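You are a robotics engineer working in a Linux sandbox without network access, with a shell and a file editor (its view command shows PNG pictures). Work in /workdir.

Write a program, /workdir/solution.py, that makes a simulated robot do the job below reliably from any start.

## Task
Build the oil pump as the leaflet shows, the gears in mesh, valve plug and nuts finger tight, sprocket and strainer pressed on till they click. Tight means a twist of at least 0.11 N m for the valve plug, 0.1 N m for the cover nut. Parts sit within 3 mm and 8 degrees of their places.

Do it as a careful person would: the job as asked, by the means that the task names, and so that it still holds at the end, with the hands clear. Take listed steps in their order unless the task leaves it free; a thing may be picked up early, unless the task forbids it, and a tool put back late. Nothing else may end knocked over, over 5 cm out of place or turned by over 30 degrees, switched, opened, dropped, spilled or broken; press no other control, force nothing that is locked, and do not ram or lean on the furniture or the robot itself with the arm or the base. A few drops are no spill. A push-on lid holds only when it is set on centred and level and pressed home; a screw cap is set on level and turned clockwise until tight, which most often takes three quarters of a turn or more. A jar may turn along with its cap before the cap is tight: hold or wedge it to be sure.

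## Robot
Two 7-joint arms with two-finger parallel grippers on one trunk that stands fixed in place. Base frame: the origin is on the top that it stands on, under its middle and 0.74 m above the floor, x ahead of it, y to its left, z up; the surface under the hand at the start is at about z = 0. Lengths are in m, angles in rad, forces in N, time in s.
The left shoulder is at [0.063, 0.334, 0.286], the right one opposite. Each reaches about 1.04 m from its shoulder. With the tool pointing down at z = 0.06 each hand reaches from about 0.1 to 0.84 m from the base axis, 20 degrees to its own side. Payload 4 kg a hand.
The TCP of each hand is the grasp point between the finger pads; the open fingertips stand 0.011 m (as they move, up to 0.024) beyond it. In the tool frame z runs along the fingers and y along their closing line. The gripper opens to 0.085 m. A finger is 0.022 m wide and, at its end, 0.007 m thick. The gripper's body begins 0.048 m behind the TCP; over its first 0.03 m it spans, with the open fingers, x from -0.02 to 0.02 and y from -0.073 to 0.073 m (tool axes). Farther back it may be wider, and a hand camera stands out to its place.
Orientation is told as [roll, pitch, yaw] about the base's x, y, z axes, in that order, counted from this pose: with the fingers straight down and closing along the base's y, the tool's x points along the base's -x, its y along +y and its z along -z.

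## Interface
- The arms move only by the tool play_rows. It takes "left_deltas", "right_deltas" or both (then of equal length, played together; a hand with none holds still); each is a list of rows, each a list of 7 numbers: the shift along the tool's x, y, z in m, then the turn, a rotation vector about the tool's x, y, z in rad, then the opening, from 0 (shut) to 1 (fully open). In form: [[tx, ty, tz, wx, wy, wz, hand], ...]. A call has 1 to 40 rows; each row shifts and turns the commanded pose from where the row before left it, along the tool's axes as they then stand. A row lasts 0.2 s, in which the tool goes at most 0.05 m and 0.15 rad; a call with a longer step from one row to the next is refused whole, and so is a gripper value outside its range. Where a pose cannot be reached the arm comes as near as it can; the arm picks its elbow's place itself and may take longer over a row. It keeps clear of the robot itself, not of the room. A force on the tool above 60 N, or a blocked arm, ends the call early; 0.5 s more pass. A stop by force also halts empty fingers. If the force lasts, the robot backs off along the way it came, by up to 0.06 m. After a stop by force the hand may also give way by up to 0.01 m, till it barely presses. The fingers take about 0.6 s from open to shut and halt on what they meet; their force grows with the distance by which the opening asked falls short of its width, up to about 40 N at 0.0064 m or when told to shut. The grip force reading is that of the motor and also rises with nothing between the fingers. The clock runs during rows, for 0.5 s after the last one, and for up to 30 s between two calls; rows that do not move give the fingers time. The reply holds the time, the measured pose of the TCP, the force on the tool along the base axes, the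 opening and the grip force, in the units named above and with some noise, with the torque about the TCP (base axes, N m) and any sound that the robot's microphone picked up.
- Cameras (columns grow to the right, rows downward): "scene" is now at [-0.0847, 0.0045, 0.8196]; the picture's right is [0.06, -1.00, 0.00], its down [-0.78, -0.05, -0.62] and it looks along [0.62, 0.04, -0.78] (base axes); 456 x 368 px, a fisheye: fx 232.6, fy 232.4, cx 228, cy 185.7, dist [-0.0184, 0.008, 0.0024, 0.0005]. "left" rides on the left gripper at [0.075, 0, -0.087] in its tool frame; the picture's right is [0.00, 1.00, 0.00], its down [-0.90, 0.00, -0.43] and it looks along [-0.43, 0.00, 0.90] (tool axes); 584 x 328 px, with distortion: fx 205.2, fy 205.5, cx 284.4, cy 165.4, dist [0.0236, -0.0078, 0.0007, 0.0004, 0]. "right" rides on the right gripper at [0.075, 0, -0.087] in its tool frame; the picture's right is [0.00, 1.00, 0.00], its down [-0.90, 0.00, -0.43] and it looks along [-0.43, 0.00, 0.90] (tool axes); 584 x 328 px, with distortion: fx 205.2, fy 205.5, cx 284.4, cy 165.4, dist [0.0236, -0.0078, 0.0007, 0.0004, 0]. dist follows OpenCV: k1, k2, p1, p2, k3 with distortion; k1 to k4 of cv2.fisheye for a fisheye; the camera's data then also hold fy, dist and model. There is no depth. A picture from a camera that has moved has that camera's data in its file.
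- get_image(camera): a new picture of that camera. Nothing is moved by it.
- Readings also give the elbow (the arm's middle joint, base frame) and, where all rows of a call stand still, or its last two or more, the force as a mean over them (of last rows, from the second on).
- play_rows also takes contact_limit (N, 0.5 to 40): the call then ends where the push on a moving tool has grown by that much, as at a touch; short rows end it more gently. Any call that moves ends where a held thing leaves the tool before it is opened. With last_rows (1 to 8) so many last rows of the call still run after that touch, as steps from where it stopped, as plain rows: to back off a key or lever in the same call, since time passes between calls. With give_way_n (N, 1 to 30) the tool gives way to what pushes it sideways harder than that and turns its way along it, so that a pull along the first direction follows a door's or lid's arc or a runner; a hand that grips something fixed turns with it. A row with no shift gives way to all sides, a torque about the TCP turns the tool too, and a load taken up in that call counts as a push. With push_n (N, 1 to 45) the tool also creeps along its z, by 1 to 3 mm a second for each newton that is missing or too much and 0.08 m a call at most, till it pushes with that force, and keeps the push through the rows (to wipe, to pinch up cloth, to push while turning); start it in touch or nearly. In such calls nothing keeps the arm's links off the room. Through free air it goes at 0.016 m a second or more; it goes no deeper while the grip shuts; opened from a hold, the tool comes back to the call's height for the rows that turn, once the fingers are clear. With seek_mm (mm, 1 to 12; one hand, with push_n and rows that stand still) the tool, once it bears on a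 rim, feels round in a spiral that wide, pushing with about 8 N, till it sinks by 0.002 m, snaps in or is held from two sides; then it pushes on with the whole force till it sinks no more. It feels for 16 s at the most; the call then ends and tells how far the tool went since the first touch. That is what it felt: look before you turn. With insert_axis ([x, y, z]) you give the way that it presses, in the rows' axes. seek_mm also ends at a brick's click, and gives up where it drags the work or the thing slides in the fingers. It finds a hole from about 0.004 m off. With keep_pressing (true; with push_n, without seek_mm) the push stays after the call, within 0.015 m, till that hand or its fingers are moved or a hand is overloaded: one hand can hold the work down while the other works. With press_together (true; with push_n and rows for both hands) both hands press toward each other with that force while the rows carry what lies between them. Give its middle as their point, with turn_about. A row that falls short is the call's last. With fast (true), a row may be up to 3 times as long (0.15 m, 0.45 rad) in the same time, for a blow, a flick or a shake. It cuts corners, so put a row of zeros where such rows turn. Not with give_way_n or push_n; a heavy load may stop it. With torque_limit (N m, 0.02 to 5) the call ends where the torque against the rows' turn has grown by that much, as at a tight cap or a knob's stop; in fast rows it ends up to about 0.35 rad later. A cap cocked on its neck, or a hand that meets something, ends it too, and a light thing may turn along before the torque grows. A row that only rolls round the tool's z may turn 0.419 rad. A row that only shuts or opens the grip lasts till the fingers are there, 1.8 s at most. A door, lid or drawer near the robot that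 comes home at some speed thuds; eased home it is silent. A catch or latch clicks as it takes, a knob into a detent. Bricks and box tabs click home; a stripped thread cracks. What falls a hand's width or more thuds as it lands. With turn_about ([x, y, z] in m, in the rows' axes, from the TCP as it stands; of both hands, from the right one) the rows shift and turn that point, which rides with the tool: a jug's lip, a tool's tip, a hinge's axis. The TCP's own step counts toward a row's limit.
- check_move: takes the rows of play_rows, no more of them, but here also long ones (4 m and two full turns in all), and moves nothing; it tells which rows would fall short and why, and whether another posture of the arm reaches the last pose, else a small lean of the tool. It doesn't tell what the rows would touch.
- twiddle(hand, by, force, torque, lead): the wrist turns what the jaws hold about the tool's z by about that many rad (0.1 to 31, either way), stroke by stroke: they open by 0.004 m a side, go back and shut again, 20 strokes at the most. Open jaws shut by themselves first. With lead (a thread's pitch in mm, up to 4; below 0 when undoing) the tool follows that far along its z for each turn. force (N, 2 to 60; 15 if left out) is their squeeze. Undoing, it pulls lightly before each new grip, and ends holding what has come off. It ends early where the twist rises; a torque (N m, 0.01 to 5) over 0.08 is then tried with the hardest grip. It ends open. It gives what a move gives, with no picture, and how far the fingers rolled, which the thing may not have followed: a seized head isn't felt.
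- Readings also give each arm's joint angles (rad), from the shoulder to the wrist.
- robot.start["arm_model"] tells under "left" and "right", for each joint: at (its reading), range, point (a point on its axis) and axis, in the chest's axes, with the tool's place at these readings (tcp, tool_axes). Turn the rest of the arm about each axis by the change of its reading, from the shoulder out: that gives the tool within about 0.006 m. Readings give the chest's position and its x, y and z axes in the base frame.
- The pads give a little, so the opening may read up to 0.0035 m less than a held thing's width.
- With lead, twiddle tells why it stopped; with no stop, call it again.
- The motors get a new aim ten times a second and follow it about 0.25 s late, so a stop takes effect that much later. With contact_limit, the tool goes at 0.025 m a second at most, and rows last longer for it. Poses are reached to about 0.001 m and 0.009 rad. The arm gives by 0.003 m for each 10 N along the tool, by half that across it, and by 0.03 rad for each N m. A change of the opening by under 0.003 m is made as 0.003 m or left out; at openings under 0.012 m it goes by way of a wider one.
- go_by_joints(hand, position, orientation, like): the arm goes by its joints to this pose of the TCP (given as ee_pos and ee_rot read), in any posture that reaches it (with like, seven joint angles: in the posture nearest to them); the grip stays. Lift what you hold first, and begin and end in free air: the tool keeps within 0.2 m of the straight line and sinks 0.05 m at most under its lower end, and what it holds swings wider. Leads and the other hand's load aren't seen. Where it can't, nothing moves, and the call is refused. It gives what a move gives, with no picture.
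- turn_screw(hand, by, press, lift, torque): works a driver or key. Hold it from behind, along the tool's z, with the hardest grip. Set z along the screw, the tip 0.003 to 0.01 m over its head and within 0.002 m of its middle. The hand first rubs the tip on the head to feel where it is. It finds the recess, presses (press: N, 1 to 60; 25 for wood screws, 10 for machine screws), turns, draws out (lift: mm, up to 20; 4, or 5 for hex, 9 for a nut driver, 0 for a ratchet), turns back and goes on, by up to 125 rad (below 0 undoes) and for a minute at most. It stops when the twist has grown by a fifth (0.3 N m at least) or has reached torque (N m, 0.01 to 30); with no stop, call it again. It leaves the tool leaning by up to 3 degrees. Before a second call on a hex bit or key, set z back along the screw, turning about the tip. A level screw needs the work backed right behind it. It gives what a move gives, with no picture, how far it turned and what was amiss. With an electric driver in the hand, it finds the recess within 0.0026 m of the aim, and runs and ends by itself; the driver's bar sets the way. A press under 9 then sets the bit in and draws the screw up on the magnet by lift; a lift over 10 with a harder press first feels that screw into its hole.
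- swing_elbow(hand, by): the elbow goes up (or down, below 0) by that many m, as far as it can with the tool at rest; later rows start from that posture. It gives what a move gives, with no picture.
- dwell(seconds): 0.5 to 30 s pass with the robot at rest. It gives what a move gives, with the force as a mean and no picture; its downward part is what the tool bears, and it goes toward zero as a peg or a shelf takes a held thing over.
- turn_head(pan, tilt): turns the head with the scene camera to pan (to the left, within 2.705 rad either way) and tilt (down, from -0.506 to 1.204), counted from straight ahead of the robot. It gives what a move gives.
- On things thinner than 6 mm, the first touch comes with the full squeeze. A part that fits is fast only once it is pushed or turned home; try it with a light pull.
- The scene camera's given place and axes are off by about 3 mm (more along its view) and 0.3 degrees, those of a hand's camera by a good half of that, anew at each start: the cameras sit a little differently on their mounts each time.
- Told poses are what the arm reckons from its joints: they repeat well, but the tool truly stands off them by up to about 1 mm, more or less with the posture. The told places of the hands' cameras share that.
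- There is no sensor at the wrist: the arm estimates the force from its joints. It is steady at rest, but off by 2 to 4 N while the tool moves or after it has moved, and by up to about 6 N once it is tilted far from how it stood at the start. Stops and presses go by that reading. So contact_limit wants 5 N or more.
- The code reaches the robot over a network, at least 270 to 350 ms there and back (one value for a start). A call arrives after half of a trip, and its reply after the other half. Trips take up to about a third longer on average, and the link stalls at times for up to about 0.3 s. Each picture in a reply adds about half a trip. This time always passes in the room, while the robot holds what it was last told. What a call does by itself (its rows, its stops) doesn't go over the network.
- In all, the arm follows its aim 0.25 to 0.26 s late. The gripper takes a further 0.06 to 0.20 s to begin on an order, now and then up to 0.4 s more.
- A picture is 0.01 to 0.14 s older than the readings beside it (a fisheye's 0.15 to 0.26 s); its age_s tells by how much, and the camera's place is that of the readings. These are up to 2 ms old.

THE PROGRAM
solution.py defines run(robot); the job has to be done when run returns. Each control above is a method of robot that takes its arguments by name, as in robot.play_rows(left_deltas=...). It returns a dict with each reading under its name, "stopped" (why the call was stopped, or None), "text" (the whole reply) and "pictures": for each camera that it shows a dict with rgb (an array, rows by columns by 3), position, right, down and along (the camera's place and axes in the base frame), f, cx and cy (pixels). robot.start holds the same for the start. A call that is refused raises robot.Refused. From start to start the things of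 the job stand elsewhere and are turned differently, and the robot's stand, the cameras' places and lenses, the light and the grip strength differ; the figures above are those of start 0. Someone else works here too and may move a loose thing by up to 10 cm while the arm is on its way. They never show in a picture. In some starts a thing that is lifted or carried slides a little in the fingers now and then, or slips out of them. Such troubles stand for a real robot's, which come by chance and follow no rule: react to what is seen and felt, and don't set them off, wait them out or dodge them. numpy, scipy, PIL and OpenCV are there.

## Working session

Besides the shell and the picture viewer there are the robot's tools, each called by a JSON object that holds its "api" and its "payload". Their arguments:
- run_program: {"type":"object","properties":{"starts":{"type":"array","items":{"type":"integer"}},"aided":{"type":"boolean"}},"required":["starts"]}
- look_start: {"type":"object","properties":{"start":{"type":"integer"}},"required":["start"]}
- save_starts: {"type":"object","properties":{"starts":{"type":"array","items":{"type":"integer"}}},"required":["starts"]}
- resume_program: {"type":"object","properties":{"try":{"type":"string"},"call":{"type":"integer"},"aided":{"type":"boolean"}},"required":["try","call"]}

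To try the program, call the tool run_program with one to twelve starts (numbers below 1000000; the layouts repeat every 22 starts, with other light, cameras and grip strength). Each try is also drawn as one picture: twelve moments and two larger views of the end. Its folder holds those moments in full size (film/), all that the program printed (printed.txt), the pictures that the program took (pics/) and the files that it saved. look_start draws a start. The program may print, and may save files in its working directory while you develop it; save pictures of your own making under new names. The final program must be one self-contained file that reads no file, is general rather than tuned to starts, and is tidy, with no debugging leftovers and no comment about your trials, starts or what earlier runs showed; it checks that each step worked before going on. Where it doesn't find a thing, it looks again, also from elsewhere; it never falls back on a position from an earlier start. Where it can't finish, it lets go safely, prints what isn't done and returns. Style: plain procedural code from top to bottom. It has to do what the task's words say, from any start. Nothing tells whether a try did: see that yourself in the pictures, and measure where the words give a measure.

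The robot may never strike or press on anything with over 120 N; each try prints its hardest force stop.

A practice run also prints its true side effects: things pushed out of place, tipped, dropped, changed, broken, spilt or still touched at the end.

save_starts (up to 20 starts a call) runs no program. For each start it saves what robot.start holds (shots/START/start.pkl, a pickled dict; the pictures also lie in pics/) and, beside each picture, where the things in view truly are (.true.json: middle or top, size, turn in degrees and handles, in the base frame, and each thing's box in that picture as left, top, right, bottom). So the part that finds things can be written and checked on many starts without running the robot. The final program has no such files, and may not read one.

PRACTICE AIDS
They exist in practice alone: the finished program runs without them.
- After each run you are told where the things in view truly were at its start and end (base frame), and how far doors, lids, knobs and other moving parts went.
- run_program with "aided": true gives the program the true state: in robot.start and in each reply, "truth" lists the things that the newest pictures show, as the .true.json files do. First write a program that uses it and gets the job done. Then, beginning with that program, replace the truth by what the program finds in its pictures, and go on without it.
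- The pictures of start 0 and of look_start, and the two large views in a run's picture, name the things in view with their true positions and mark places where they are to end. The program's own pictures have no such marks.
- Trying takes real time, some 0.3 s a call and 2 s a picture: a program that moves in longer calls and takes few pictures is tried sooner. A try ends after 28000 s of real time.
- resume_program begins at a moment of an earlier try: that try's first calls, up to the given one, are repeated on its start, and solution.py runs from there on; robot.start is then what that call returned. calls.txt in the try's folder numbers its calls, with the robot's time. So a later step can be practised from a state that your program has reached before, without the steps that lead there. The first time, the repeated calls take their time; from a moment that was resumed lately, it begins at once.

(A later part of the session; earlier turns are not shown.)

```bash
cd /workdir; cat src/25_arm.py src/30_vision.py
```

```text
# ---------------------------------------------------------------- the arms and grippers

SHOULDERS = {'left': np.array([0.06, 0.33, 0.286]), 'right': np.array([0.06, -0.33, 0.286])}
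SIDES = {'left': 1, 'right': -1}
UPPER_ARM, FOREARM, WRIST = 0.4208, 0.3144, 0.3095
FULL_GAP = 0.085
DOWNWARD = about_y(np.pi)
CAMERA = shift([0.075, 0, -0.087]) @ about_y(-0.445) @ about_z(np.pi / 2)


def fingertip(gap):
    """How far the fingertips stand beyond the TCP at this opening."""
    return np.sqrt(0.0567 ** 2 - (0.0372 - (FULL_GAP - gap) / 2) ** 2) - 0.0318


def gripper_boxes(narrow, wide):
    """Low and high corners of boxes that hold one half of the gripper as it opens from narrow to wide."""
    inner, outer, far, near = narrow / 2, wide / 2, fingertip(narrow), fingertip(wide)
    return np.array([[[-0.011, inner, near - 0.038], [0.011, outer + 0.007, far]],
                     [[-0.009, inner, near - 0.042], [0.009, outer + 0.0135, far - 0.006]],
                     [[-0.014, inner + 0.002, near - 0.056], [0.014, outer + 0.034, far - 0.041]],
                     [[-0.020, inner + 0.002, -0.060], [0.020, outer / 2 + 0.056, far - 0.054]],
                     [[-0.020, -0.010, -0.097], [0.020, outer / 4 + 0.067, -0.048]],
                     [[-0.058, -0.010, -0.180], [0.099, 0.024, -0.083]],
                     [[-0.042, -0.010, -0.360], [0.042, 0.044, -0.083]]])


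def box_corners(boxes):
    picks = np.indices((2, 2, 2)).reshape(3, -1).T
    return boxes[:, picks, [0, 1, 2]]


def joints_for(hand, tools):
    """Joint angles, elbow up, for these tool poses, and how far each posture is from its nearest limit (rad)."""
    side = SIDES[hand]
    wrist = spot(tools, [0, 0, -WRIST]) - SHOULDERS[hand]
    heading, distance = np.arctan2(wrist[..., 1], wrist[..., 0]), np.linalg.norm(wrist, axis=-1)
    bend = np.arccos(np.clip((distance ** 2 - UPPER_ARM ** 2 - FOREARM ** 2) / (2 * UPPER_ARM * FOREARM), -1, 1))
    lean = np.arccos(wrist[..., 2] / distance) - np.arctan2(FOREARM * np.sin(bend), UPPER_ARM + FOREARM * np.cos(bend))
    rest = inverse(about_z(heading) @ about_y(lean + bend)) @ tools @ about_z(np.pi)
    k = np.where(rest[..., 0, 2] >= 0, 1, -1)
    angles = np.stack([-side * heading, lean, 0 * lean, bend, side * np.arctan2(k * rest[..., 1, 2], k * rest[..., 0, 2]),
                       k * tilt_of(rest), side * np.arctan2(k * rest[..., 2, 1], -k * rest[..., 2, 0])], -1)
    spare = np.minimum(np.array([2.9, 2.1, 1, 2.5, 3, 2.0, 3.0]) - np.abs(angles), 1).min(-1)
    return angles, np.minimum(spare, bend - 0.25)


def arm_at(hand, angles):
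    """Elbow, wrist and tool pose at these joint angles."""
    side, q = SIDES[hand], np.moveaxis(np.asarray(angles, float), -1, 0)
    elbow = shift(SHOULDERS[hand]) @ about_z(-side * q[0]) @ about_y(q[1]) @ shift(UPPER_ARM * UP)
    wrist = elbow @ about_z(side * q[2]) @ about_y(q[3]) @ shift(FOREARM * UP)
    tool = wrist @ about_z(side * q[4]) @ about_y(q[5]) @ about_z(side * q[6] + np.pi) @ shift(WRIST * UP)
    return elbow[..., :3, 3], wrist[..., :3, 3], tool


# ---------------------------------------------------------------- pictures and fits

DIRECTIONS = 8

# Each colour against the mat's: the logarithms of red over green, blue over green and green, and their spreads.
COLOURS = {
    'mat': ((0.0, 0.0, -0.1), (0.05, 0.05, 0.45)),
    'grey': ((0.29, 0.17, 0.0), (0.07, 0.06, 0.6)),
    'black': ((0.27, 0.19, -1.15), (0.1, 0.1, 0.4)),
    'plate': ((0.08, 0.46, -0.45), (0.07, 0.07, 0.4)),
    'blue': ((-0.08, 0.78, -0.9), (0.1, 0.18, 0.55)),
    'wood': ((0.57, -0.25, -0.05), (0.07, 0.08, 0.45)),
    'brass': ((0.32, -0.4, -0.2), (0.1, 0.28, 0.5)),
    'red': ((1.2, -0.08, -0.65), (0.17, 0.08, 0.35)),
}
LABELS = list(COLOURS) + ['dim', 'unknown']


def label_colours(rgb):
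    """Each pixel's place in LABELS. Mirroring steel shows as a dim patch of the ground's own colour."""
    soft = cv2.GaussianBlur(rgb, (0, 0), 0.7) + 12
    green = (soft[..., 1] > 1.08 * soft[..., 0]) & (soft[..., 1] > 1.1 * soft[..., 2])
    if green.sum() > 3000:
        bot['mat'] = np.median(soft[green], 0)
    level = np.log(soft / bot['mat'])
    tone = level - level[..., 1:2] * np.float32([1, 0, 1])
    labels = np.argmin([(((tone[..., [0, 2, 1]] - np.float32(mean)) / np.float32(spread)) ** 2).sum(-1) + 2 * np.log(spread).sum()
                        for mean, spread in COLOURS.values()], 0).astype(np.uint8)
    ground = (labels == LABELS.index('mat')) | (labels == LABELS.index('plate'))
    labels[ground & (soft[..., 1] < 0.82 * cv2.medianBlur(soft[..., 1].clip(0, 255).astype(np.uint8), 41))] = LABELS.index('dim')
    return labels


def prepare(picture, hand, tool, gap):
    """A picture without its distortion, with its edge points and, for each direction, the nearest of them."""
    f, centre = picture['f'], np.array([picture['cx'], picture['cy']])
    height, width = picture['rgb'].shape[:2]
    lens = np.array([[f, 0, centre[0]], [0, picture['fy'], centre[1]], [0, 0, 1]])
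    ideal = np.array([[f, 0, centre[0]], [0, f, centre[1]], [0, 0, 1]])
    maps = cv2.initUndistortRectifyMap(lens, np.array(picture['dist'], float), None, ideal, (width, height), cv2.CV_32FC1)
    rgb = cv2.remap(picture['rgb'].astype(np.float32), *maps, cv2.INTER_CUBIC, borderMode=cv2.BORDER_REPLICATE).clip(0, 255)
    soft = cv2.GaussianBlur(rgb, (0, 0), 0.6)
    gx, gy = (cv2.Scharr(soft, -1, *d, scale=1 / 32) for d in ((1, 0), (0, 1)))
    xx, yy, xy = (gx * gx).sum(2), (gy * gy).sum(2), (gx * gy).sum(2)
    angle = 0.5 * np.arctan2(2 * xy, xx - yy)
    steep = np.sqrt(np.hypot(xx - yy, 2 * xy))
    nx, ny = np.cos(angle), np.sin(angle)
    u, v = np.meshgrid(np.arange(width, dtype=np.float32), np.arange(height, dtype=np.float32))
    before, after = (cv2.remap(steep, u + s * nx, v + s * ny, cv2.INTER_LINEAR) for s in (-1, 1))
    floor = 2.5 * np.median(steep) + 0.012 * soft.mean(2)
    ridge = (steep > before) & (steep >= after) & (steep > floor)
    offset = 0.5 * (after - before)[ridge] / (2 * steep - before - after)[ridge]
    strength = 1 - (floor / steep.clip(1e-6))[ridge] ** 2 * 0.8
    points = np.c_[u[ridge] + offset * nx[ridge], v[ridge] + offset * ny[ridge], strength]
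    nearest = np.zeros((DIRECTIONS, height, width), np.uint16)
    for k in range(DIRECTIONS):
        chosen = ridge & (np.cos(2 * (angle - k * np.pi / DIRECTIONS)) > np.cos(0.8))
        labels = cv2.distanceTransformWithLabels((~chosen).astype(np.uint8), cv2.DIST_L2, 5, labelType=cv2.DIST_LABEL_PIXEL)[1]
        nearest[k] = np.r_[0, np.flatnonzero(chosen[ridge])][labels]
    axes = Rotation.from_matrix(np.array([picture['right'], picture['down'], picture['along']], float).T)
    view = dict(hand=hand, tool=tool, rgb=rgb.astype(np.uint8), f=f, centre=centre, points=points.astype(np.float32), nearest=nearest,
                told=shift(picture['position']) @ turned(axes.as_rotvec()), fingers=np.full((height, width), 9, np.float16),
                labels=label_colours(rgb))
    mount_camera(view)
    for corners in box_corners(gripper_boxes(gap, gap)[:4]):
        for side in (1, -1):
            uv, depth = project(view, carry(tool, corners * [1, side, 1]))
            mask = cv2.fillConvexPoly(np.zeros((height, width), np.uint8), cv2.convexHull(np.rint(uv).astype(np.int32)), 1)
            view['fingers'][cv2.dilate(mask, np.ones((3, 3), np.uint8)) > 0] = 0
    view['fingers'][int(0.86 * height):] = 0
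    view['depth'] = view['fingers']
    return view


def mount_camera(view):
    error = bot['mount'][view['hand']]
    pose = view['told'] @ shift(error[:3]) @ turned(error[3:])
    view['eye'], view['axes'] = pose[:3, 3], pose[:3, :3]


def project(view, points):
    """Pixels and depths of points in the base frame."""
    local = (points - view['eye']) @ view['axes']
    depth = np.maximum(local[..., 2], 0.01)
    return view['centre'] + view['f'] * local[..., :2] / depth[..., None], depth


def pixel_of(view, uv):
    height, width = view['fingers'].shape
    column, row = np.rint(uv[..., 0]), np.rint(uv[..., 1])
    inside = (column > 1) & (column < width - 2) & (row > 1) & (row < height - 2)
    return row.clip(0, height - 1).astype(np.int32), column.clip(0, width - 1).astype(np.int32), inside


def depth_of(view, pose, skin, cell):
    """How far a surface is from the camera at each pixel."""
    uv, depth = project(view, carry(pose, skin))
    row, column, inside = pixel_of(view, uv)
    image = np.full(view['fingers'].shape, 9, np.float32)
    np.minimum.at(image, (row[inside], column[inside]), depth[inside].astype(np.float32))
    size = 5 if inside.any() and cell / np.median(depth[inside]) > 0.006 else 3
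    return cv2.erode(image, np.ones((size, size), np.uint8))


def shows_as(material):
    return np.array([LOOKS[material].get(label, 0) for label in LABELS], np.float32)


def hide_behind(views, others):
    """Notes in each view what the fingers and these other things cover, and which colours they don't account for."""
    for view in views:
        view['depth'], view['fresh'] = view['fingers'].astype(np.float32), view['labels'].copy()
        rays = np.dstack([(np.indices(view['depth'].shape)[::-1].transpose(1, 2, 0) - view['centre']) / view['f'], np.ones(view['depth'].shape)]) @ view['axes'].T
        ground = view['eye'][:2] + rays[..., :2] * view['eye'][2] / np.maximum(-rays[..., 2:], 1e-3)
        known = ((ground < bench['low'] + 0.015) | (ground > bench['high'] - 0.015)).any(2) & (view['labels'] > 0)
        for other in others:
            model = model_of(other['kind'])
            for material, skin in model['skins'].items():
                depth = depth_of(view, other['pose'], skin, model['cell'])
                view['depth'] = np.minimum(view['depth'], depth)
                wide, slim = (morph(np.uint8(depth < 9), np.ones((5, 5), np.uint8)) > 0 for morph in (cv2.dilate, cv2.erode))
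                blends = ('dim', 'brass') if material in ('wood', 'red') else ('dim',)
                known |= wide & (shows_as(material) > 0.5)[view['labels']] | wide & ~slim & np.isin(LABELS, blends)[view['labels']]
        view['fresh'][known] = LABELS.index('unknown')


def match_edges(view, points, tangents, pivot):
    """For edge samples: the miss across the edge and the distance to the nearest like edge point (px), that point's
    strength, whether the sample can be seen, and how the miss changes as the thing shifts and turns about pivot."""
    axes = view['axes'].astype(np.float32)
    local = (points - view['eye'].astype(np.float32)) @ axes
    depth = np.maximum(local[..., 2:], 0.01)
    uv = view['centre'].astype(np.float32) + view['f'] * local[..., :2] / depth
    plane = np.cross(local, tangents @ axes)
    plane /= np.hypot(plane[..., :1], plane[..., 1:2]) + 1e-9
    row, column, inside = pixel_of(view, uv)
    direction = np.rint(np.arctan2(plane[..., 1], plane[..., 0]) * (DIRECTIONS / np.pi)).astype(np.int32) % DIRECTIONS
    found = view['points'][view['nearest'][direction, row, column]]
    gap = found[..., :2] - uv
    miss = gap[..., 0] * plane[..., 0] + gap[..., 1] * plane[..., 1]
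    along = np.abs(gap[..., 0] * plane[..., 1] - gap[..., 1] * plane[..., 0])
    distance = np.hypot(miss, np.maximum(along - 0.7, 0))
    seen = inside & (depth[..., 0] < view['depth'][row, column] + 0.005)
    push = (plane * (view['f'] / depth)) @ axes.T
    return miss, distance, found[..., 2], seen, np.concatenate([push, np.cross(points - pivot, push)], -1)


def fit_poses(model, views, poses, widths, count, free=np.eye(6)):
    """Moves many guessed poses onto the pictures' edges, with ever narrower catch widths (px), and scores them.
    The rows of free are the shifts and turns that are allowed."""
    ways = np.asarray(free, float) * np.r_[1, 1, 1, np.full(3, 3 / model['size'])]
    samples = [outlines_for(model, spot(inverse(poses), view['eye']), count) for view in views]
    for step, width in enumerate(list(widths) + [widths[-1]]):
        pivots = spot(poses, model['middle'])
        normal, pull = np.zeros((len(poses), 6, 6)), np.zeros((len(poses), 6))
        got, possible = np.zeros(len(poses)), np.zeros(len(poses))
        single = poses.astype(np.float32)
        for view, (points, tangents, weight) in zip(views, samples):
            miss, distance, strength, seen, slope = match_edges(
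                view, carry(single, points), tangents @ single[:, :3, :3].swapaxes(1, 2), pivots[:, None].astype(np.float32))
            trust = weight * seen * strength / (1 + (distance / width) ** 2) ** 2
            got += trust.sum(1)
            possible += (weight * np.where(seen, 1, 0.1)).sum(1)
            weighted = slope * trust[..., None]
            normal += weighted.swapaxes(1, 2) @ slope
            pull += (weighted * miss[..., None]).sum(1)
        if step == len(widths):
            return poses, got / (possible + 1e-6)
        normal = ways @ normal @ ways.T
        damping = 0.004 * width * np.trace(normal, axis1=1, axis2=2) / len(ways) + 1.0
        move = 1.4 * np.linalg.solve(normal + damping[:, None, None] * np.eye(len(ways)), (pull @ ways.T)[..., None])[..., 0] @ ways
        poses = shift(pivots + move[:, :3]) @ turned(move[:, 3:]) @ shift(-pivots) @ poses


def calibrate(pump, views):
    """Finds the pump's place together with how each hand's camera truly sits on its mount."""
    model = model_of('pump')
    near = views_on(views, pump['pose'][:3, 3], 14)
    samples = [visible_edges(model, spot(inverse(pump['pose']), view['eye']), 1200) for view in near]
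    firmness = np.r_[np.tile(np.repeat([1 / 0.0015 ** 2, 2 / 0.003 ** 2], 3), 2), 1e4, 1e4, 10]
    for width in (4, 3, 3, 2, 2, 1.5, 1.5, 1, 1, 1, 0.7, 0.7):
        normal = np.diag(firmness)
        pull = -firmness * np.r_[bot['mount']['left'], bot['mount']['right'], 0, 0, 0]
        for view, rows in zip(near, samples):
            points = carry(pump['pose'], rows[:, :3])
            miss, distance, strength, seen, slope = match_edges(view, points, rows[:, 3:6] @ pump['pose'][:3, :3].T, pump['pose'][:3, 3])
            trust = rows[:, 6] * seen * strength / (1 + (distance / width) ** 2) ** 2
            whole = np.zeros((len(rows), 15))
            first = 6 * HANDS.index(view['hand'])
            whole[:, first:first + 6] = -np.c_[slope[:, :3] @ view['axes'], np.cross(points - view['eye'], slope[:, :3]) @ view['axes']]
            whole[:, 12:] = slope[:, [0, 1, 5]]
            normal += (whole * trust[:, None]).T @ whole
            pull += whole.T @ (trust * miss)
        move = np.linalg.solve(normal, pull)
        bot['mount'] = {hand: bot['mount'][hand] + move[6 * k:6 * k + 6] for k, hand in enumerate(HANDS)}
        pump['pose'] = shift([*move[12:14], 0]) @ pump['pose'] @ about_z(move[14])
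        for view in views:
            mount_camera(view)
```

```bash
cd /workdir; cat src/35_find.py src/45_look.py
```

```text
# ---------------------------------------------------------------- finding things

LEANING = {'pump': (0,), 'gear block': (0,), 'valve block': (0,), 'rest': (0,), 'gasket': (0, 0.25, 0.5), 'cover': (0, 0.25, 0.5, np.pi),
           'spindle': (0, 0.4, 0.8, 1.2, 1.57), 'spring': (0, 0.4, 0.8, 1.2, 1.57), 'idler gear': (0, 0.4, 0.8, 1.2, 1.57),
           'piston': (0, 0.4, 0.8, 1.2, 1.57)}
TWO_FACED = ('spindle', 'idler gear', 'spring', 'gasket')
LARGE_TO_SMALL = (('pump',), ('gasket', 'cover', 'gear block', 'valve block'), ('rest', 'strainer', 'sprocket', 'drive gear', 'idler gear'),
                  ('spindle', 'spring', 'plug', 'piston', 'nut'))
FLAT = np.eye(6)[[0, 1, 5]]
VOXEL = 0.004


@functools.cache
def colours_of(kind):
    """For each label, how surely this kind of thing shows it."""
    return np.max([shows_as(material) for material in model_of(kind)['skins']], 0)


@functools.cache
def attitudes(kind):
    """Poses in which a kind of thing may lie, with its middle over the origin and its lowest point on the mat."""
    model = model_of(kind)
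    pitch = 2 * np.pi / model['fold']
    spins = np.linspace(0, pitch, max(1, round(pitch / (0.17 if model['size'] > 0.1 else 0.3))), endpoint=False)
    poses = []
    for tilt in LEANING.get(kind, (0, 0.4, 0.8, 1.2, 1.65, 2.1, np.pi)):
        for heading in np.linspace(0, 2 * np.pi, max(1, round(16 * np.sin(tilt))), endpoint=False):
            poses += list(about_z(heading) @ about_y(tilt) @ about_z(spins - heading) @ shift(-model['middle']))
    return np.array([shift(-carry(pose, model['hull'])[:, 2].min() * UP) @ pose for pose in poses])


def views_on(views, place, count):
    """The nearest views in which a place is in the picture and mostly uncovered."""
    worth = []
    for view in views:
        uv, depth = project(view, place + 0.008 * np.r_[np.eye(3), -np.eye(3)[:2]])
        row, column, inside = pixel_of(view, uv)
        worth.append((inside & (depth < view['depth'][row, column] + 0.012)).mean() / np.linalg.norm(view['eye'] - place))
    return [views[k] for k in np.argsort(worth)[::-1][:count] if worth[k] > 0]


def behind_leaflet(points):
    local = carry(inverse(of_kind('leaflet')[0]['pose']), points)
    return (local[:, 2] < 0.003) & (np.abs(local[:, 1]) < 0.225)


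def strange_voxels(views, low, high):
    """Voxels between two corners that show neither as mat nor as a known thing, with each label's share of the views."""
    shape = np.r_[np.ceil((high - low) / VOXEL).astype(int), 13]
    cells = np.indices(shape, np.int16).reshape(3, -1).T
    points = (cells + np.float32(0.5)) * VOXEL + np.float32([*low, 0])
    keep = ~behind_leaflet(points)
    cells, points, counts = cells[keep], points[keep], np.zeros((keep.sum(), len(LABELS)), np.uint8)
    for view in views:
        uv, depth = project(view, points)
        row, column, inside = pixel_of(view, uv)
        seen = np.flatnonzero(inside & (depth < np.minimum(view['depth'][row, column], 0.5)))
        counts[seen, view['fresh'][row[seen], column[seen]]] += 1
        keep = counts[:, 0] < 3 + 0.5 * counts[:, 1:-1].sum(1)
        cells, points, counts = cells[keep], points[keep], counts[keep]
    shares = counts / (counts[:, :-1].sum(1, keepdims=True) + np.float32(0.3) * counts[:, -1:] + 1)
    return dict(corner=np.r_[low, 0], cell=VOXEL, shape=shape, cells=cells, shares=shares)


def colour_share(kind, pose, views):
    """How much of a thing's outline in the views is filled by its own colours, unless other things account for them."""
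    model = model_of(kind)
    own = every_pixel = 0
    for view in views:
        uv, depth = project(view, carry(pose, model['hull']))
        row, column, inside = pixel_of(view, uv)
        seen = inside & (depth < view['depth'][row, column] + 0.005)
        own += sum(weight * colours_of(kind)[view[name][row[seen], column[seen]]].sum() for name, weight in (('labels', 0.4), ('fresh', 0.6)))
        every_pixel += seen.sum()
    return own / (every_pixel + 0.1 * len(model['hull']))


def bodies_near(kind, pose, others):
    middle = spot(pose, model_of(kind)['middle'])
    for other in others:
        model = model_of(other['kind'])
        if np.linalg.norm(spot(other['pose'], model['middle']) - middle) < (model['size'] + model_of(kind)['size']) / 2 + 0.01:
            yield model, inverse(other['pose'])


def overlap(kind, pose, others):
    """How much of a thing would lie inside the mat or other things."""
    points = carry(pose, model_of(kind)['bulk'])
    inside = (points[:, 2] < -0.002) | behind_leaflet(points)
    for model, back in bodies_near(kind, pose, others):
        inside |= filled(model, model['core'], carry(back, points))
    return inside.mean()


def footing(kind, pose, others):
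    """How far a thing floats over what is under it, and whether another thing props it up."""
    points = carry(pose, model_of(kind)['hull'])
    drops = np.arange(-0.006, 0.02, 0.001)
    air, propped = points[:, 2].min(), False
    for model, back in bodies_near(kind, pose, others):
        touches = filled(model, model['body'], carry(back, points - drops[:, None, None] * UP)).sum(1)
        air = min(air, drops[touches > 0.01 * len(points)].min(initial=1))
        raised = points[points[:, 2] > points[:, 2].min() + 0.004]
        propped |= filled(model, model['body'], carry(back, raised + 0.0025 * np.r_[np.eye(3)[:2], -np.eye(3)][:, None])).any()
    return air, propped


def rested(kind, pose, others):
    """The pose that a thing would topple into on level ground, set down on what is under it."""
    model = model_of(kind)
    angles = np.radians(np.arange(-90, 91))
    middle = spot(pose, model['middle'])
    poses = shift(middle) @ turned(np.outer(angles, unit(np.cross(UP, pose[:3, 2])))) @ shift(-middle) @ pose
    height = (poses[:, 2, :3] @ (model['balance'] - model['edges'][::5, 0]).T).max(1)
    lows = np.flatnonzero(height <= ndimage.minimum_filter1d(height, 21))
    pose = poses[lows[np.abs(angles[lows]).argmin()]]
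    if abs(pose[2, 2]) > 0.995:
        pose = shift(middle) @ turned(np.cross(pose[:3, 2] * np.sign(pose[2, 2]), UP)) @ shift(-middle) @ pose
    return shift(-footing(kind, pose, others)[0] * UP) @ pose


def judge(kind, poses, views, others):
    """The likeliest pose near some guessed ones, with its score. Poses of plain rest are favoured."""
    model = model_of(kind)
    widths, count = (2.5, 2, 1.5, 1.5, 1, 1), 250
    poses, scores = fit_poses(model, views, poses, widths, count, FLAT if LEANING.get(kind) == (0,) else np.eye(6))
    options = [(score, pose, False) for score, pose in zip(scores, poses)]
    if LEANING.get(kind) != (0,):
        poses = poses[np.argsort(-scores)[:3]]
        upright = attitudes(kind)[attitudes(kind)[:, 2, 2] > 0.999] if model['size'] < 0.1 else np.zeros((0, 4, 4))
        upright = shift(spot(poses[0], model['middle']) - model['middle'][2] * UP) @ upright
        poses, scores = fit_poses(model, views, np.array([rested(kind, pose, others) for pose in (*poses, *upright)]), (3,) + widths, count, FLAT)
        options += [(score * (1.2 if model['size'] < 0.1 else 1.08), pose, True) for score, pose in zip(scores, poses)]
    best = dict(kind=kind, pose=poses[0], score=0)
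    for score, pose, at_rest in sorted(options, key=lambda option: -option[0]):
        if kind in TWO_FACED and pose[2, 2] < 0:
            pose = pose @ shift(2 * model['middle']) @ about_y(np.pi) @ about_z(np.pi)
        score *= 1 - (0.12 if kind == 'piston' else 0.07) * tilt_of(pose)
        if score > best['score']:
            floating, propped = footing(kind, pose, others)
            score *= min(1, 0.3 + colour_share(kind, pose, views)) * np.interp(overlap(kind, pose, others), (0.1, 0.4), (1, 0.3))
            if model['size'] < 0.1:
                score *= np.interp(floating, (0.002, 0.01), (1, 0.6)) * (1 if at_rest or propped else 0.85)
            best = dict(kind=kind, pose=pose, score=score) if score > best['score'] else best
    return best


def candidates(kind, views, voxels, count):
    """Fits a kind of thing at so many places where its colours gather."""
    model = model_of(kind)
    votes = np.zeros(voxels['shape'], np.float32)
    votes[tuple(voxels['cells'].T)] = voxels['shares'] @ colours_of(kind)
    votes = ndimage.gaussian_filter(votes, 0.6)
    width = np.ptp(model['hull'][:, 1])
    heat = ndimage.uniform_filter(votes, np.clip([width / VOXEL, width / VOXEL, model['height'] / VOXEL], 2, [99, 99, 5]).astype(int))[..., :9].max(2)
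    probes = model['hull'][np.random.default_rng(0).permutation(len(model['hull']))[:50]]
    probes = carry(attitudes(kind), probes)
    span = np.linspace(-1, 1, 9 if model['size'] > 0.2 else 7 if model['size'] > 0.1 else 5) * max(0.005, 0.25 * model['size'])
    levels = (0,) if LEANING.get(kind) == (0,) else (0, 0.009, 0.016)
    offsets = np.array([[x, y, z] for x in span for y in span for z in levels])
    rows, columns = np.indices(heat.shape)
    found = []
    for _ in range(count):
        peak = np.unravel_index(heat.argmax(), heat.shape)
        if heat[peak] < 0.07:
            break
        heat[np.hypot(rows - peak[0], columns - peak[1]) * VOXEL < max(0.012, 0.3 * model['size'])] = 0
        places = voxels['corner'] + np.r_[np.add(peak, 0.5) * VOXEL, 0] + offsets
        fill = np.array([filled(voxels, votes, probes + place).mean(1) for place in places])
        chosen = np.argsort(-fill.ravel())[:20]
        chosen = np.r_[chosen, (fill.argmax(0) * len(probes) + np.arange(len(probes)))[np.argsort(-fill.max(0))[:100]]]
        poses = shift(places[chosen // len(probes)]) @ attitudes(kind)[chosen % len(probes)]
        near = views_on(views, spot(poses[0], model['middle']), 5)
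        if near:
            widths = (8, 6, 5, 4, 3, 2) if model['size'] > 0.1 else (4, 3, 2.5, 2, 1.5)
            poses, scores = fit_poses(model, near, poses, widths, 90 if model['size'] > 0.1 else 60, FLAT if len(levels) == 1 else np.eye(6))
            found.append(judge(kind, poses[np.argsort(-scores)[:10]], near, others_than()))
    return found


def find(kinds, views, low, high, guesses=(), enough=0.21):
    """Gives poses to missing things of these kinds that the views show between two corners, the surest first."""
    for group in LARGE_TO_SMALL:
        wanted = [thing for thing in of_kind(*group) if thing['pose'] is None and thing['kind'] in kinds]
        if not wanted:
            continue
        hide_behind(views, others_than())
        voxels = strange_voxels(views, np.maximum(low, bench['low']), np.minimum(high, bench['high']))
        count = int((2 * len(wanted) + 3) * np.clip(np.prod(np.subtract(high, low)) / 0.1, 0.6, 1))
        found = [guess for kind in dict.fromkeys(thing['kind'] for thing in wanted) for guess in candidates(kind, views, voxels, count)]
        for guess in sorted(found + list(guesses), key=lambda option: -option['score']):
            thing = next((thing for thing in wanted if thing['kind'] == guess['kind'] and thing['pose'] is None), None)
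            if thing and guess['score'] > enough and overlap(guess['kind'], guess['pose'], others_than()) < 0.2:
                thing.update(guess)


def find_leaflet(leaflet, views):
    """The leaflet leans on its stand at the bench's far side, facing the robot."""
    places = [[x, y, 0.134] for x in bench['high'][0] - np.arange(0.1, 0.24, 0.02) for y in np.mean([bench['low'], bench['high']], 0)[1] + np.arange(-0.16, 0.17, 0.02)]
    poses = (shift(places)[:, None] @ about_z(np.array([-0.06, 0.06])) @ about_y(-1.047)).reshape(-1, 4, 4)
    poses, scores = fit_poses(model_of('leaflet'), views, poses, (16, 12, 8, 6, 4, 3, 2), 90, FLAT)
    leaflet.update(pose=poses[scores.argmax()], score=scores.max())


def mat_corners(scene):
    """The near right and far left corners of the green mat in a picture of the head's fisheye camera."""
    places = np.stack(np.meshgrid(np.arange(-0.4, 1.0, 0.005), np.arange(-1.1, 1.1, 0.005), [0.0], indexing='ij'), -1)[:, :, 0]
    local = (places - scene['position']) @ np.array([scene['right'], scene['down'], scene['along']]).T
    radius = np.maximum(np.hypot(local[..., 0], local[..., 1]), 1e-9)
    angle = np.arctan2(radius, local[..., 2])
    scale = angle * np.polyval([*scene['dist'][::-1], 1], angle ** 2) / radius
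    maps = (np.float32(scene[c] + scene[f] * scale * local[..., k]) for k, (c, f) in enumerate((('cx', 'f'), ('cy', 'fy'))))
    red, green, blue = cv2.remap(scene['rgb'], *maps, cv2.INTER_LINEAR).astype(float).transpose(2, 0, 1)
    regions, _ = ndimage.label(ndimage.binary_opening((green > 1.12 * red) & (green > 1.08 * blue) & (green > 25), np.ones((3, 3))))
    sizes = np.bincount(regions.ravel())
    mat = places[(regions > 0) & (sizes[regions] > 400), :2]
    if len(mat) < 4000:
        raise Stuck("the bench's mat isn't in sight")
    return np.percentile(mat, [0.3, 99.7], axis=0)


# ---------------------------------------------------------------- looking around

def sweep(ahead):
    """Pictures from a row of places across the bench, so far ahead of the robot."""
    views = []
    for hand in sorted(HANDS, key=bot['parked'].get):
        for offset in np.linspace(0.45, -0.03, 6):
            goal = shift([ahead, (bench['low'][1] + bench['high'][1]) / 2 + SIDES[hand] * offset, 0.185]) @ about_z(SIDES[hand] * np.pi / 2) @ DOWNWARD
            if arm_spare(hand, goal)[1] > 0 and path_room(hand, goal[None]) > 0.01:
                set_gap(hand, FULL_GAP)
                travel(hand, goal)
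                views.append(picture(hand))
    return views


def circle_pump(pump):
    """Pictures of the pump from each hand, turned three ways."""
    views = []
    for hand in sorted(HANDS, key=bot['parked'].get):
        way = pump['pose'][:3, 3] - SHOULDERS[hand]
        for turn in (-1.4, 0, 1.4):
            goal = shift(pump['pose'][:3, 3] + 0.145 * UP) @ about_z(np.arctan2(way[1], way[0]) + np.pi + turn) @ DOWNWARD
            if arm_spare(hand, goal)[1] > 0 and path_room(hand, goal[None]) > 0.01:
                travel(hand, goal)
                views.append(picture(hand))
    return views


def survey():
    """Finds the bench and everything on it, and how the hands' cameras sit."""
    for hand in HANDS[::-1]:
        park(hand)
    ask('turn_head', pan=float(np.arctan2((bench['low'][1] + bench['high'][1]) / 2, 0.45)), tilt=1.0)
    ask('dwell', seconds=0.5)
    bench['low'], bench['high'] = mat_corners(bot['robot'].get_image(camera='scene')['pictures']['scene'])
    views = sweep(max(0.3, bench['low'][0] + 0.34))
    find_leaflet(of_kind('leaflet')[0], views)
    pump = of_kind('pump')[0]
    for ahead in (None, 0.22, 0.38):
        views += sweep(ahead) if ahead else []
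        find(['pump'], views, bench['low'], bench['high'], enough=0.15)
        if pump['pose'] is not None:
            break
    else:
        raise Stuck("the pump's housing isn't in sight")
    views += circle_pump(pump)
    hide_behind(views, others_than(pump))
    calibrate(pump, views)
    find(SHAPES, views, bench['low'], bench['high'])


def look(place, hand=None, distance=0.095, count=3):
    """Pictures of a place from well-spread directions, by this hand if it can take them."""
    offsets = shift([[-0.01, 0.075, -distance], [-0.01, -0.075, -distance], [-0.085, 0, -distance]])
    tools = (shift(place) @ about_z(every(30))[:, None, None] @ about_y(np.array([0, 0.5, -0.5]))[:, None] @ DOWNWARD @ offsets).reshape(-1, 4, 4)
    tools[:, 2, 3] += np.maximum(0.088 - room_to_bench(tools, gripper_boxes(FULL_GAP, FULL_GAP))[0], 0)
    tools = np.r_[tools, shift(0.04 * UP) @ tools]
    room = room_at(tools, 0, FULL_GAP, points_of(others_than(), place, 0.45, 0.06)) - 0.01
    rays = (tools @ CAMERA)[:, :3, 3] - place
    extra = 8 * np.linalg.norm(rays, axis=1) + 4 * (1 + tools[:, 2, 2])
    for other in of_kind('pump', 'column'):
        model = model_of(other['kind'])
        extra += 2 * filled(model, model['core'], carry(inverse(other['pose']), place + np.linspace(0.06, 1, 60)[:, None, None] * rays)).any(0)
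    hand = min(HANDS, key=lambda name: np.sort(price(name, tools, room) + extra)[5] + 0.4 * bot['parked'][name] - 0.8 * (name == hand))
    views = []
    for _ in range(count):
        costs = price(hand, tools, room) + extra
        if not bot['parked'][hand]:
            costs += 0.25 * np.abs(joints_for(hand, tools)[0] - reading(hand, 'joint angles')).max(1)
        k = costs.argmin()
        if costs[k] == np.inf:
            break
        travel(hand, tools[k])
        set_gap(hand, FULL_GAP)
        views.append(picture(hand))
        extra += 5 * np.maximum(0.6 - np.linalg.norm(unit(rays) - unit(rays[k]), axis=1), 0)
    return views


def inspect(place, hand=None, distance=0.095, target=None):
    """Takes a close look at a place and brings the poses of the loose things around it up to date."""
    views = look(place, hand, distance)
    guesses = []
    for thing in others_than():
        if not thing['fixed'] and np.linalg.norm(middle_of(thing)[:2] - place[:2]) < 0.07 + model_of(thing['kind'])['size'] / 2:
            hide_behind(views, others_than(thing))
            near = views_on(views, middle_of(thing), 3)
            if len(near) > 1 or (near and thing is target):
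                guesses.append((thing, judge(thing['kind'], thing['pose'][None], near, others_than(thing))))
    for thing, guess in guesses:
        if thing is target or guess['score'] < 0.55 * min(thing['score'], 0.5):
            thing.update(pose=None, last=middle_of(thing) * [1, 1, 0])
        elif thing['kind'] in HOLDS and guess['score'] > thing['score']:
            thing.update(guess)
    reach = distance + 0.02
    find(SHAPES, views, place[:2] - reach, place[:2] + reach, [guess for thing, guess in guesses if thing['pose'] is None])
    return views


def loose(kind):
    return [thing for thing in of_kind(kind) if not thing['fixed'] and thing['pose'] is not None]


def hunt(kind):
    """Searches for a missing part: around where it last was, then all over the bench, then close to what could hide it."""
    for thing in of_kind(kind):
        if thing['pose'] is None and thing.get('last') is not None:
            inspect(np.r_[np.clip(thing.pop('last')[:2], bench['low'] + 0.1, bench['high'] - 0.1), 0.0], distance=0.17)
            if loose(kind):
                return
    for ahead in (max(0.3, bench['low'][0] + 0.34), 0.2, bench['low'][0] + 0.48):
        find(SHAPES, sweep(ahead), bench['low'], bench['high'])
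        if loose(kind):
            return
    places = [spot(of_kind('pump')[0]['pose'], [x, y, 0.01]) for x in (-0.08, 0.08) for y in (-0.05, 0.05)]
    places += [thing['pose'][:3, 3] + [x, y, 0] for thing in of_kind('column') for x, y in ((-0.02, 0.09), (-0.02, -0.09))]
    for place in places + [middle_of(thing) for thing in others_than() if not thing['fixed'] and model_of(thing['kind'])['size'] > 0.1]:
        if np.all((place[:2] > bench['low']) & (place[:2] < bench['high'])):
            inspect(place)
        if loose(kind):
            return
    raise Stuck(f"the {kind} can't be found")
```

```bash
cd /workdir; cat src/40_motion.py src/50_grasp.py
```

```text
# ---------------------------------------------------------------- room to move

def points_of(others, near, radius, over=0.0):
    """Surface points of these things, within radius of a place and over a height."""
    points = np.concatenate([carry(other['pose'], model_of(other['kind'])['hull']) for other in others])
    return np.r_[points[(np.linalg.norm(points[:, :2] - near[:2], axis=1) < radius) & (points[:, 2] > over)], [[0, 0, -1]]]


def room_to_points(tools, boxes, points):
    """For each tool pose, the gap between the gripper's boxes and the nearest of the points."""
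    room = np.empty(len(tools))
    points = np.float32(points.T)
    for k, back in enumerate(np.float32(inverse(tools))):
        x, y, z = back[:3, :3] @ points + back[:3, 3:]
        close = (z < 0.045) & (np.abs(y) < 0.11) & (np.abs(x) < np.where(z < -0.06, 0.12, 0.04))
        local = np.stack([x[close], np.abs(y[close]), z[close]])
        room[k] = np.maximum(boxes[:, 0, :, None] - local, local - boxes[:, 1, :, None]).max(1).min(initial=0.02)
    return room


def room_to_bench(tools, boxes):
    """For each tool pose, the gripper's height over the mat and its gap to the walls behind and left of the mat."""
    corners = box_corners(boxes).reshape(-1, 3)
    corners = carry(tools, np.r_[corners, corners * [1, -1, 1]])
    return corners[..., 2].min(-1), (bench['high'] - 0.02 - corners[..., :2]).min((-1, -2))


def room_at(tools, narrow, wide, points):
    """For each tool pose, the room around the gripper as it opens from narrow to wide."""
    boxes = gripper_boxes(narrow, wide)
    height, wall = room_to_bench(tools, boxes)
    room = np.minimum(4 * (height - 0.0007), wall)
    room[room > 0] = np.minimum(room[room > 0], room_to_points(tools[room > 0], boxes, points))
    return room


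def link_room(hand, angles):
    """The gap between an arm's links and the walls or the head's post."""
    elbow, wrist, tool = arm_at(hand, angles)
    wall = np.minimum(bench['high'] - 0.07 - elbow[..., :2], bench['high'] - 0.065 - wrist[..., :2]).min(-1)
    links = np.concatenate([np.linspace(a, b, 6) for a, b in ((SHOULDERS[hand], elbow), (elbow, wrist), (wrist, spot(tool, [0, 0, -0.1])))])
    return np.minimum(wall, np.linalg.norm(links[..., :2], axis=-1).min(0) - 0.115)


def arm_spare(hand, tools):
    """Joint angles for these tool poses, and how far the arm is from its limits and from the room (below 0: no go)."""
    angles, spare = joints_for(hand, tools)
    return angles, np.minimum(spare, 5 * link_room(hand, angles))


def price(hand, tools, room):
    """What it costs an arm to work at these tool poses with so much room; endless where it can't."""
    angles, spare = arm_spare(hand, tools)
    spare = np.minimum(spare, arm_spare(hand, shift(np.maximum(0.15 - tools[:, 2, 3], 0)[:, None] * UP) @ tools)[1])
    swing = 0 if bot['parked'][hand] else np.abs(angles - reading(hand, 'joint angles')).max(-1)
    cost = 0.0015 / np.maximum(room, 1e-4) + 0.03 / np.maximum(spare, 1e-3) + 0.1 * swing + 0.05 * angles[..., 6] ** 2
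    for failed in bot['failures'][hand]:
        cost += 1.0 * ((np.linalg.norm(tools[:, :3, 3] - failed[:3, 3], axis=1) < 0.05) & (np.abs(tools - failed).max((1, 2)) < 0.3))
    return np.where((spare > 0.01) & (room > 0.0005), cost, np.inf)


# ---------------------------------------------------------------- moves

def ask(control, **arguments):
    """Calls one of the robot's controls, and notices when a held part has left the fingers."""
    try:
        bot['reply'] = getattr(bot['robot'], control)(**arguments)
    except bot['robot'].Refused as refusal:
        raise Setback(f'{control} was refused: {refusal}') from refusal
    for hand, thing in bot['held'].items():
        if thing and reading(hand, 'finger_gap') < bot['opening'][hand] * FULL_GAP + 0.001:
            bot['held'][hand] = None
            thing.update(pose=None, last=tool_of(hand)[:3, 3] * [1, 1, 0])
            raise Setback(f"the {thing['kind']} slipped out of the fingers")
    return bot['reply']


def reading(hand, name):
    return np.array(bot['reply'][f'{hand}_{name}'], float)


def tool_of(hand):
    return shift(reading(hand, 'ee_pos')) @ turned(Rotation.from_euler('xyz', reading(hand, 'ee_rot')).as_rotvec()) @ DOWNWARD


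def picture(hand):
    taken = bot['robot'].get_image(camera=hand)['pictures'][hand]
    return prepare(taken, hand, tool_of(hand), float(reading(hand, 'finger_gap')))


def play(hand, rows, **options):
    """Plays rows of six numbers with the hand's present opening; tells whether they were stopped."""
    rows = np.c_[rows, np.full(len(rows), bot['opening'][hand])].tolist()
    return any(ask('play_rows', **{hand + '_deltas': rows[k:k + 40]}, **options)['stopped'] for k in range(0, len(rows), 40))


def straight_path(start, goal, pace):
    step = inverse(start) @ goal
    share = np.linspace(0, 1, 2 + int(max(np.linalg.norm(step[:3, 3]), np.linalg.norm(turn_of(step)) / 4) / pace))[:, None]
    return start @ shift(share * step[:3, 3]) @ turned(share * turn_of(step))


def glide(hand, goal, pace=0.025, **options):
    """Moves the tool to goal in a straight line; tells whether it was stopped."""
    path = straight_path(tool_of(hand), goal, pace)
    steps = inverse(path[:-1]) @ path[1:]
    return play(hand, np.c_[steps[:, :3, 3], turn_of(steps)], **options)


def rise(hand, height, **options):
    return glide(hand, shift(height * UP) @ tool_of(hand), **options)


def settle(hand, goal, **options):
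    """Glides to goal through free air, and takes out what the joints' friction leaves over."""
    for _ in range(3):
        if glide(hand, goal, **options):
            return
        miss = inverse(tool_of(hand)) @ goal
        if np.linalg.norm(miss[:3, 3]) < 0.0004 and np.linalg.norm(turn_of(miss)) < 0.006:
            return


def set_gap(hand, gap):
    opening = float(np.clip(gap / FULL_GAP, 0, 1))
    if opening != bot['opening'][hand]:
        bot['opening'][hand] = opening
        play(hand, np.zeros((2, 6)))
    return float(reading(hand, 'finger_gap'))


def by_joints(hand, goal):
    try:
        ask('go_by_joints', hand=hand, position=goal[:3, 3].tolist(), like=joints_for(hand, goal)[0].tolist(),
            orientation=Rotation.from_matrix((goal @ DOWNWARD)[:3, :3]).as_euler('xyz').tolist())
    except Setback:
        bot['failures'][hand].append(goal)
        raise
    if np.linalg.norm(tool_of(hand)[:3, 3] - goal[:3, 3]) > 0.015:
        bot['failures'][hand].append(goal)
        raise Setback(f'the {hand} arm was stopped on its way')


def lowest(hand, tool):
    """Height of the lowest point of the gripper and of what it holds."""
    gap = float(reading(hand, 'finger_gap'))
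    height = room_to_bench(tool, gripper_boxes(gap, gap))[0]
    held = bot['held'][hand]
    return height if held is None else min(height, carry(tool @ held['in_hand'], model_of(held['kind'])['hull'])[:, 2].min())


def path_room(hand, tools):
    """The least room that the gripper and what it holds have along these tool poses, over the low things."""
    boxes = gripper_boxes(0, FULL_GAP)
    points = points_of(others_than(bot['held'][hand]), tools[:, :3, 3].mean(0), np.ptp(tools[:, :2, 3], axis=0).sum() / 2 + 0.4, 0.06)
    room = min(room_to_points(tools, boxes, points).min(), room_to_bench(tools, boxes)[1].min())
    return min(room, min(lowest(hand, tool) for tool in tools[::3]) - (0.08 if bot['held'][hand] else 0.065))


def route_room(hand, stops):
    """The least room that arm and gripper have when the joints go straight from one tool pose to the next."""
    angles = np.array([joints_for(hand, stop)[0] for stop in stops])
    angles[0] = reading(hand, 'joint angles')
    path = np.concatenate([np.linspace(a, b, 2 + int(np.abs(b - a).max() / 0.06)) for a, b in zip(angles, angles[1:])])
    return min(path_room(hand, arm_at(hand, path)[2]), link_room(hand, path).min() + 0.015, 10 * arm_spare(hand, np.array(stops[1:]))[1].min())


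def home_of(hand):
    """A tool pose in free air in front of the arm."""
    return shift([0.3, SIDES[hand] * 0.12, 0.33]) @ about_z(np.pi - SIDES[hand] * 0.7) @ DOWNWARD


def follow_route(hand, goal):
    """Lifts the tool and takes it by the joints to goal or straight over it, on the shortest route that has room."""
    routes = []
    for level in (0.102, 0.125, 0.16, 0.28):
        ends = [shift(max(0, level - lowest(hand, end)) * UP) @ end for end in (tool_of(hand), goal)]
        routes += [ends, [ends[0], home_of(hand), ends[1]]]
    route = next((stops for stops in sorted(routes, key=len) if route_room(hand, stops) > 0.012), None)
    route = route or max(routes, key=lambda stops: route_room(hand, stops))
    if route[0][2, 3] > tool_of(hand)[2, 3] + 0.003:
        glide(hand, route[0])
    for stop in route[1:]:
        by_joints(hand, stop)


def park(hand):
    """Puts an arm away, high over its own shoulder."""
    if not bot['parked'][hand]:
        goal = arm_at(hand, [0.35 if hand == 'left' else 0, 0.03, 0, 0.6, 0, 1.6, 0])[2]
        (follow_route if tool_of(hand)[2, 3] < 0.26 else by_joints)(hand, goal)
        bot['parked'][hand] = True


def travel(hand, goal):
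    """Takes the tool to goal over the top of everything on the bench, while the other arm is put away."""
    park(HANDS[hand == 'left'])
    bot['parked'][hand] = False
    swing = np.abs(joints_for(hand, goal)[0] - reading(hand, 'joint angles')).max()
    distance = np.linalg.norm((goal - tool_of(hand))[:2, 3])
    if swing > 0.6 or (distance > 0.006 and path_room(hand, straight_path(tool_of(hand), goal, 0.015)) < 0.012):
        follow_route(hand, goal)
    if lowest(hand, goal) > 0.08:
        if np.linalg.norm((goal - tool_of(hand))[:3, 3]) > 0.003:
            glide(hand, goal)
    elif glide(hand, goal, contact_limit=10) and np.linalg.norm((goal - tool_of(hand))[:3, 3]) > 0.004:
        bot['failures'][hand].append(goal)
        raise Setback('the hand met something on its way down')


# ---------------------------------------------------------------- planning grips

# Ways to hold a part (mm): the point on it between the pads, its width there, how far the fingertips reach past
# that point, the turns about the part's axis at which the pads bear, and a penalty.
HOLDS = {
    'spindle': [((0, 0, 39), 11.8, 5, every(15), 0), ((0, 0, 28), 11.8, 5, every(15), 0.5)],
    'idler gear': [((0, 0, 19), 35.8, 5, every(20, 10), 0), ((0, 0, 12), 35.8, 5, every(20, 10), 0.5)],
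    'drive gear': [((0, 0, 60), 11.8, 10, every(15), 0), ((0, 0, 28), 35.8, 6, every(20, 10), 1)],
    'piston': [((0, 0, 15), 13.8, 4, every(15), 0)],
    'spring': [((0, 0, 18), 12.6, 6, every(15), 0)],
    'plug': [((0, 0, 16), 18.5, 4.5, every(60), 0), ((0, 0, 9.2), 22.5, 3, every(15), 1)],
    'gasket': [((x, 0, 1), 80, 4, every(180), abs(x) / 40) for x in (0, -8, 8, -16, 16)] + [((0, 0, 1), 80, 0, every(180), 2)],
    'cover': [((x, 0, 5), 79.5, 3, every(180), abs(x) / 20) for x in (0, -12, 12)] + [((-AXLE, 0, 17.5), 26, 3.5, every(15), 0.8)],
    'nut': [((0, 0, 6.5), 13, 3.5, every(60), 0), ((0, 0, 1), 17, 3, every(15), 1)],
    'sprocket': [((0, 0, 14), 23.8, 5.5, every(15), 0), ((0, 0, 4.7), 49, 3, every(22.5), 1.5)],
    'strainer': [((0, 0, 52.5), 47.8, 7, every(10), 0), ((0, 0, 25), 17.4, 4, every(15), 1.5)],
}
LEADS = {'plug': 1.5, 'nut': 1.25}
SQUAT = ('idler gear', 'gasket', 'cover', 'nut', 'sprocket')
STRAINER_REST = 1.24


def grip_styles(kind, leans):
    """Tool poses in the part's frame, the cheapest first: for each hold, lean and place on the pads, one for each turn."""
    styles = []
    for point, width, past, spins, penalty in HOLDS[kind]:
        for lean in leans:
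            for reach, across in dict.fromkeys([(past, 0)] + [(min(past, 3), side) for side in ((0, 6, -6) if kind != 'gasket' else (0,))]):
                grips = (shift(np.array(point) / 1000) @ about_z(spins) @ about_y(lean) @ DOWNWARD
                         @ shift([across / 1000, 0, reach / 1000 - fingertip(width / 1000)]))
                styles.append(dict(grips=grips, width=width / 1000, cost=penalty + 0.1 * (past - reach) + 0.1 * abs(across) + 1.5 * abs(lean)))
    return sorted(styles, key=lambda style: style['cost'])


def pick_options(thing, style, points):
    """Tool poses for one style of grip on a thing where it lies, with the opening to come in with and the room left."""
    tools = thing['pose'] @ style['grips']
    gaps = np.minimum(style['width'] + np.array([0.014, 0.007]), FULL_GAP)
    rooms = np.full((2, len(tools)), -1.0)
    steep = tools[:, 2, 2] < -0.45
    own = gripper_boxes(style['width'] + 0.003, gaps[0])
    if steep.any() and room_to_points(style['grips'][:1], own, model_of(thing['kind'])['hull'])[0] > -0.001:
        rooms[:, steep] = [np.minimum(room_at(tools[steep], style['width'], gap, points), most) for gap, most in zip(gaps, (1, 0.003))]
    return tools, gaps[rooms.argmax(0)], rooms.max(0)


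def release_room(tools, width, points):
    return room_at(shift(0.003 * UP) @ tools, width, min(width + 0.008, FULL_GAP), points)


def plan_direct(thing, goals):
    """The cheapest grip by which one arm can both take a thing and bring it to one of the goals, or None."""
    here = points_of(others_than(thing), middle_of(thing), 0.3)
    there = points_of(others_than(thing), goals[0, :3, 3], 0.2, 0.025)
    styles = grip_styles(thing['kind'], (0, 0.2, -0.2, 0.4, -0.4, 0.6, -0.6, 0.8, -0.8))
    best = dict(cost=np.inf)
    for style in styles[:1] if thing['kind'] in LEADS else styles:
        if style['cost'] + 0.3 > best['cost']:
            break
        tools, gaps, rooms = pick_options(thing, style, here)
        if rooms.max() <= 0:
            continue
        alike = model_of(thing['kind'])['fold'] > 2
        ends = (goals @ style['grips'][0] if alike else goals[:, None] @ style['grips']).reshape(-1, 4, 4)
        end_rooms = release_room(ends, style['width'], there)
        for hand in HANDS:
            placing = price(hand, ends, end_rooms).reshape(len(goals), -1).min(0)
            costs = price(hand, tools, rooms) + placing + style['cost'] + 0.3 * bot['parked'][hand]
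            k = costs.argmin()
            if costs[k] < best['cost']:
                best = dict(cost=costs[k], hand=hand, grip=style['grips'][k], gap=gaps[k], width=style['width'])
    return best if best['cost'] < np.inf else None


def free_spots(thing):
    """Places on the mat with room around them that both arms reach, the best first."""
    x, y = np.meshgrid(np.arange(bench['low'][0] + 0.1, of_kind('leaflet')[0]['pose'][0, 3] - 0.1, 0.01),
                       np.arange(bench['low'][1] + 0.1, bench['high'][1] - 0.12, 0.01))
    places = np.c_[x.ravel(), y.ravel()]
    points = points_of(others_than(thing), np.zeros(2), 2)
    room = cKDTree(points[points[:, 2] < 0.03, :2]).query(places)[0] - model_of(thing['kind'])['size'] / 2
    reach = np.array([np.linalg.norm(places - SHOULDERS[hand][:2], axis=1) for hand in HANDS])
    worth = np.minimum(room, 0.06) - 0.5 * np.maximum(0.27 - reach.min(0), 0) - 0.1 * np.maximum(reach.max(0) - 0.62, 0)
    worth -= 0.02 * np.abs(reach[0] - reach[1]) + (room < 0)
    chosen = []
    for k in np.argsort(-worth):
        if all(np.linalg.norm(places[k] - other) > 0.1 for other in chosen):
            chosen.append(places[k])
            if len(chosen) == 4:
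                return np.c_[chosen, np.zeros(4)]


def plan_set_down(hand, thing, in_hand, width, places, on_side):
    """The cheapest pose in which a thing held like this can be left on the mat, and its cost."""
    kind, grip = thing['kind'], inverse(in_hand)
    angles = [STRAINER_REST] if kind == 'strainer' else [np.pi / 2] if on_side else np.arange(5) * 0.25 if kind in SQUAT else [0]
    best = None, np.inf
    for angle in angles:
        pose = min((turned(sign * angle * unit(grip[:3, 1] * [1, 1, 0])) for sign in (1, -1)), key=lambda option: (option @ grip)[2, 2])
        foot = carry(pose, model_of(kind)['hull'])[:, 2].min()
        drop = max(0.0015 - room_to_bench(pose @ grip, gripper_boxes(width, min(width + 0.008, FULL_GAP)))[0] + foot, 0.0)
        penalty = 150 * drop + 3 * (angle - angles[0]) + 1 + (pose @ grip)[2, 2]
        if (pose @ grip)[2, 2] > -0.45 or drop > (0.016 if kind in SQUAT or on_side else 0.002):
            continue
        pose = shift((drop - foot) * UP - spot(pose, model_of(kind)['middle']) * [1, 1, 0]) @ pose
        for rank, place in enumerate(places):
            if penalty + 0.15 * rank + 0.2 < best[1]:
                options = shift(place) @ about_z(every(20)) @ pose
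                costs = price(hand, options @ grip, release_room(options @ grip, width, points_of(others_than(thing), place, 0.3)))
                best = min(best, (options[costs.argmin()], costs.min() + penalty + 0.15 * rank), key=lambda option: option[1])
    return best


def plan_shift(thing, ignored=None):
    """The cheapest grip by which a thing can be moved to a free place and stood up there, or None."""
    here = points_of(others_than(thing, ignored), middle_of(thing), 0.3)
    places = free_spots(thing)
    picks = []
    for style in grip_styles(thing['kind'], np.arange(-10, 11) * 0.25):
        tools, gaps, rooms = pick_options(thing, style, here)
        for hand in HANDS if rooms.max() > 0 else ():
            costs = price(hand, tools, rooms) + style['cost'] + 1 + tools[:, 2, 2] + 0.3 * bot['parked'][hand]
            k = costs.argmin()
            picks.append(dict(cost=costs[k], hand=hand, grip=style['grips'][k], gap=gaps[k], width=style['width']))
    for on_side in (False, True):
        best = dict(cost=np.inf)
        for pick in sorted(picks, key=lambda option: option['cost']):
            if pick['cost'] + 0.2 < best['cost']:
                cost = pick['cost'] + plan_set_down(pick['hand'], thing, inverse(pick['grip']), pick['width'], places, on_side)[1]
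                best = dict(pick, cost=cost) if cost < best['cost'] else best
        if best['cost'] < np.inf:
            return best
    return None


def neighbours_of(thing):
    """The loose parts close to a thing, the nearest first."""
    tree = cKDTree(carry(thing['pose'], model_of(thing['kind'])['hull']))
    others = [other for other in others_than(thing) if other['kind'] in HOLDS and not other['fixed']]
    gaps = [tree.query(carry(other['pose'], model_of(other['kind'])['hull']))[0].min() for other in others]
    return [others[k] for k in np.argsort(gaps) if gaps[k] < 0.05]


def load_on(thing):
    """A loose part that would be lifted along with a thing, or None."""
    return next((other for other in neighbours_of(thing) if middle_of(other)[2] > middle_of(thing)[2] - 0.01 and
                 max(overlap(thing['kind'], shift(height * UP) @ thing['pose'], [other]) for height in np.arange(1, 8) * 0.004) > 0.015), None)
```

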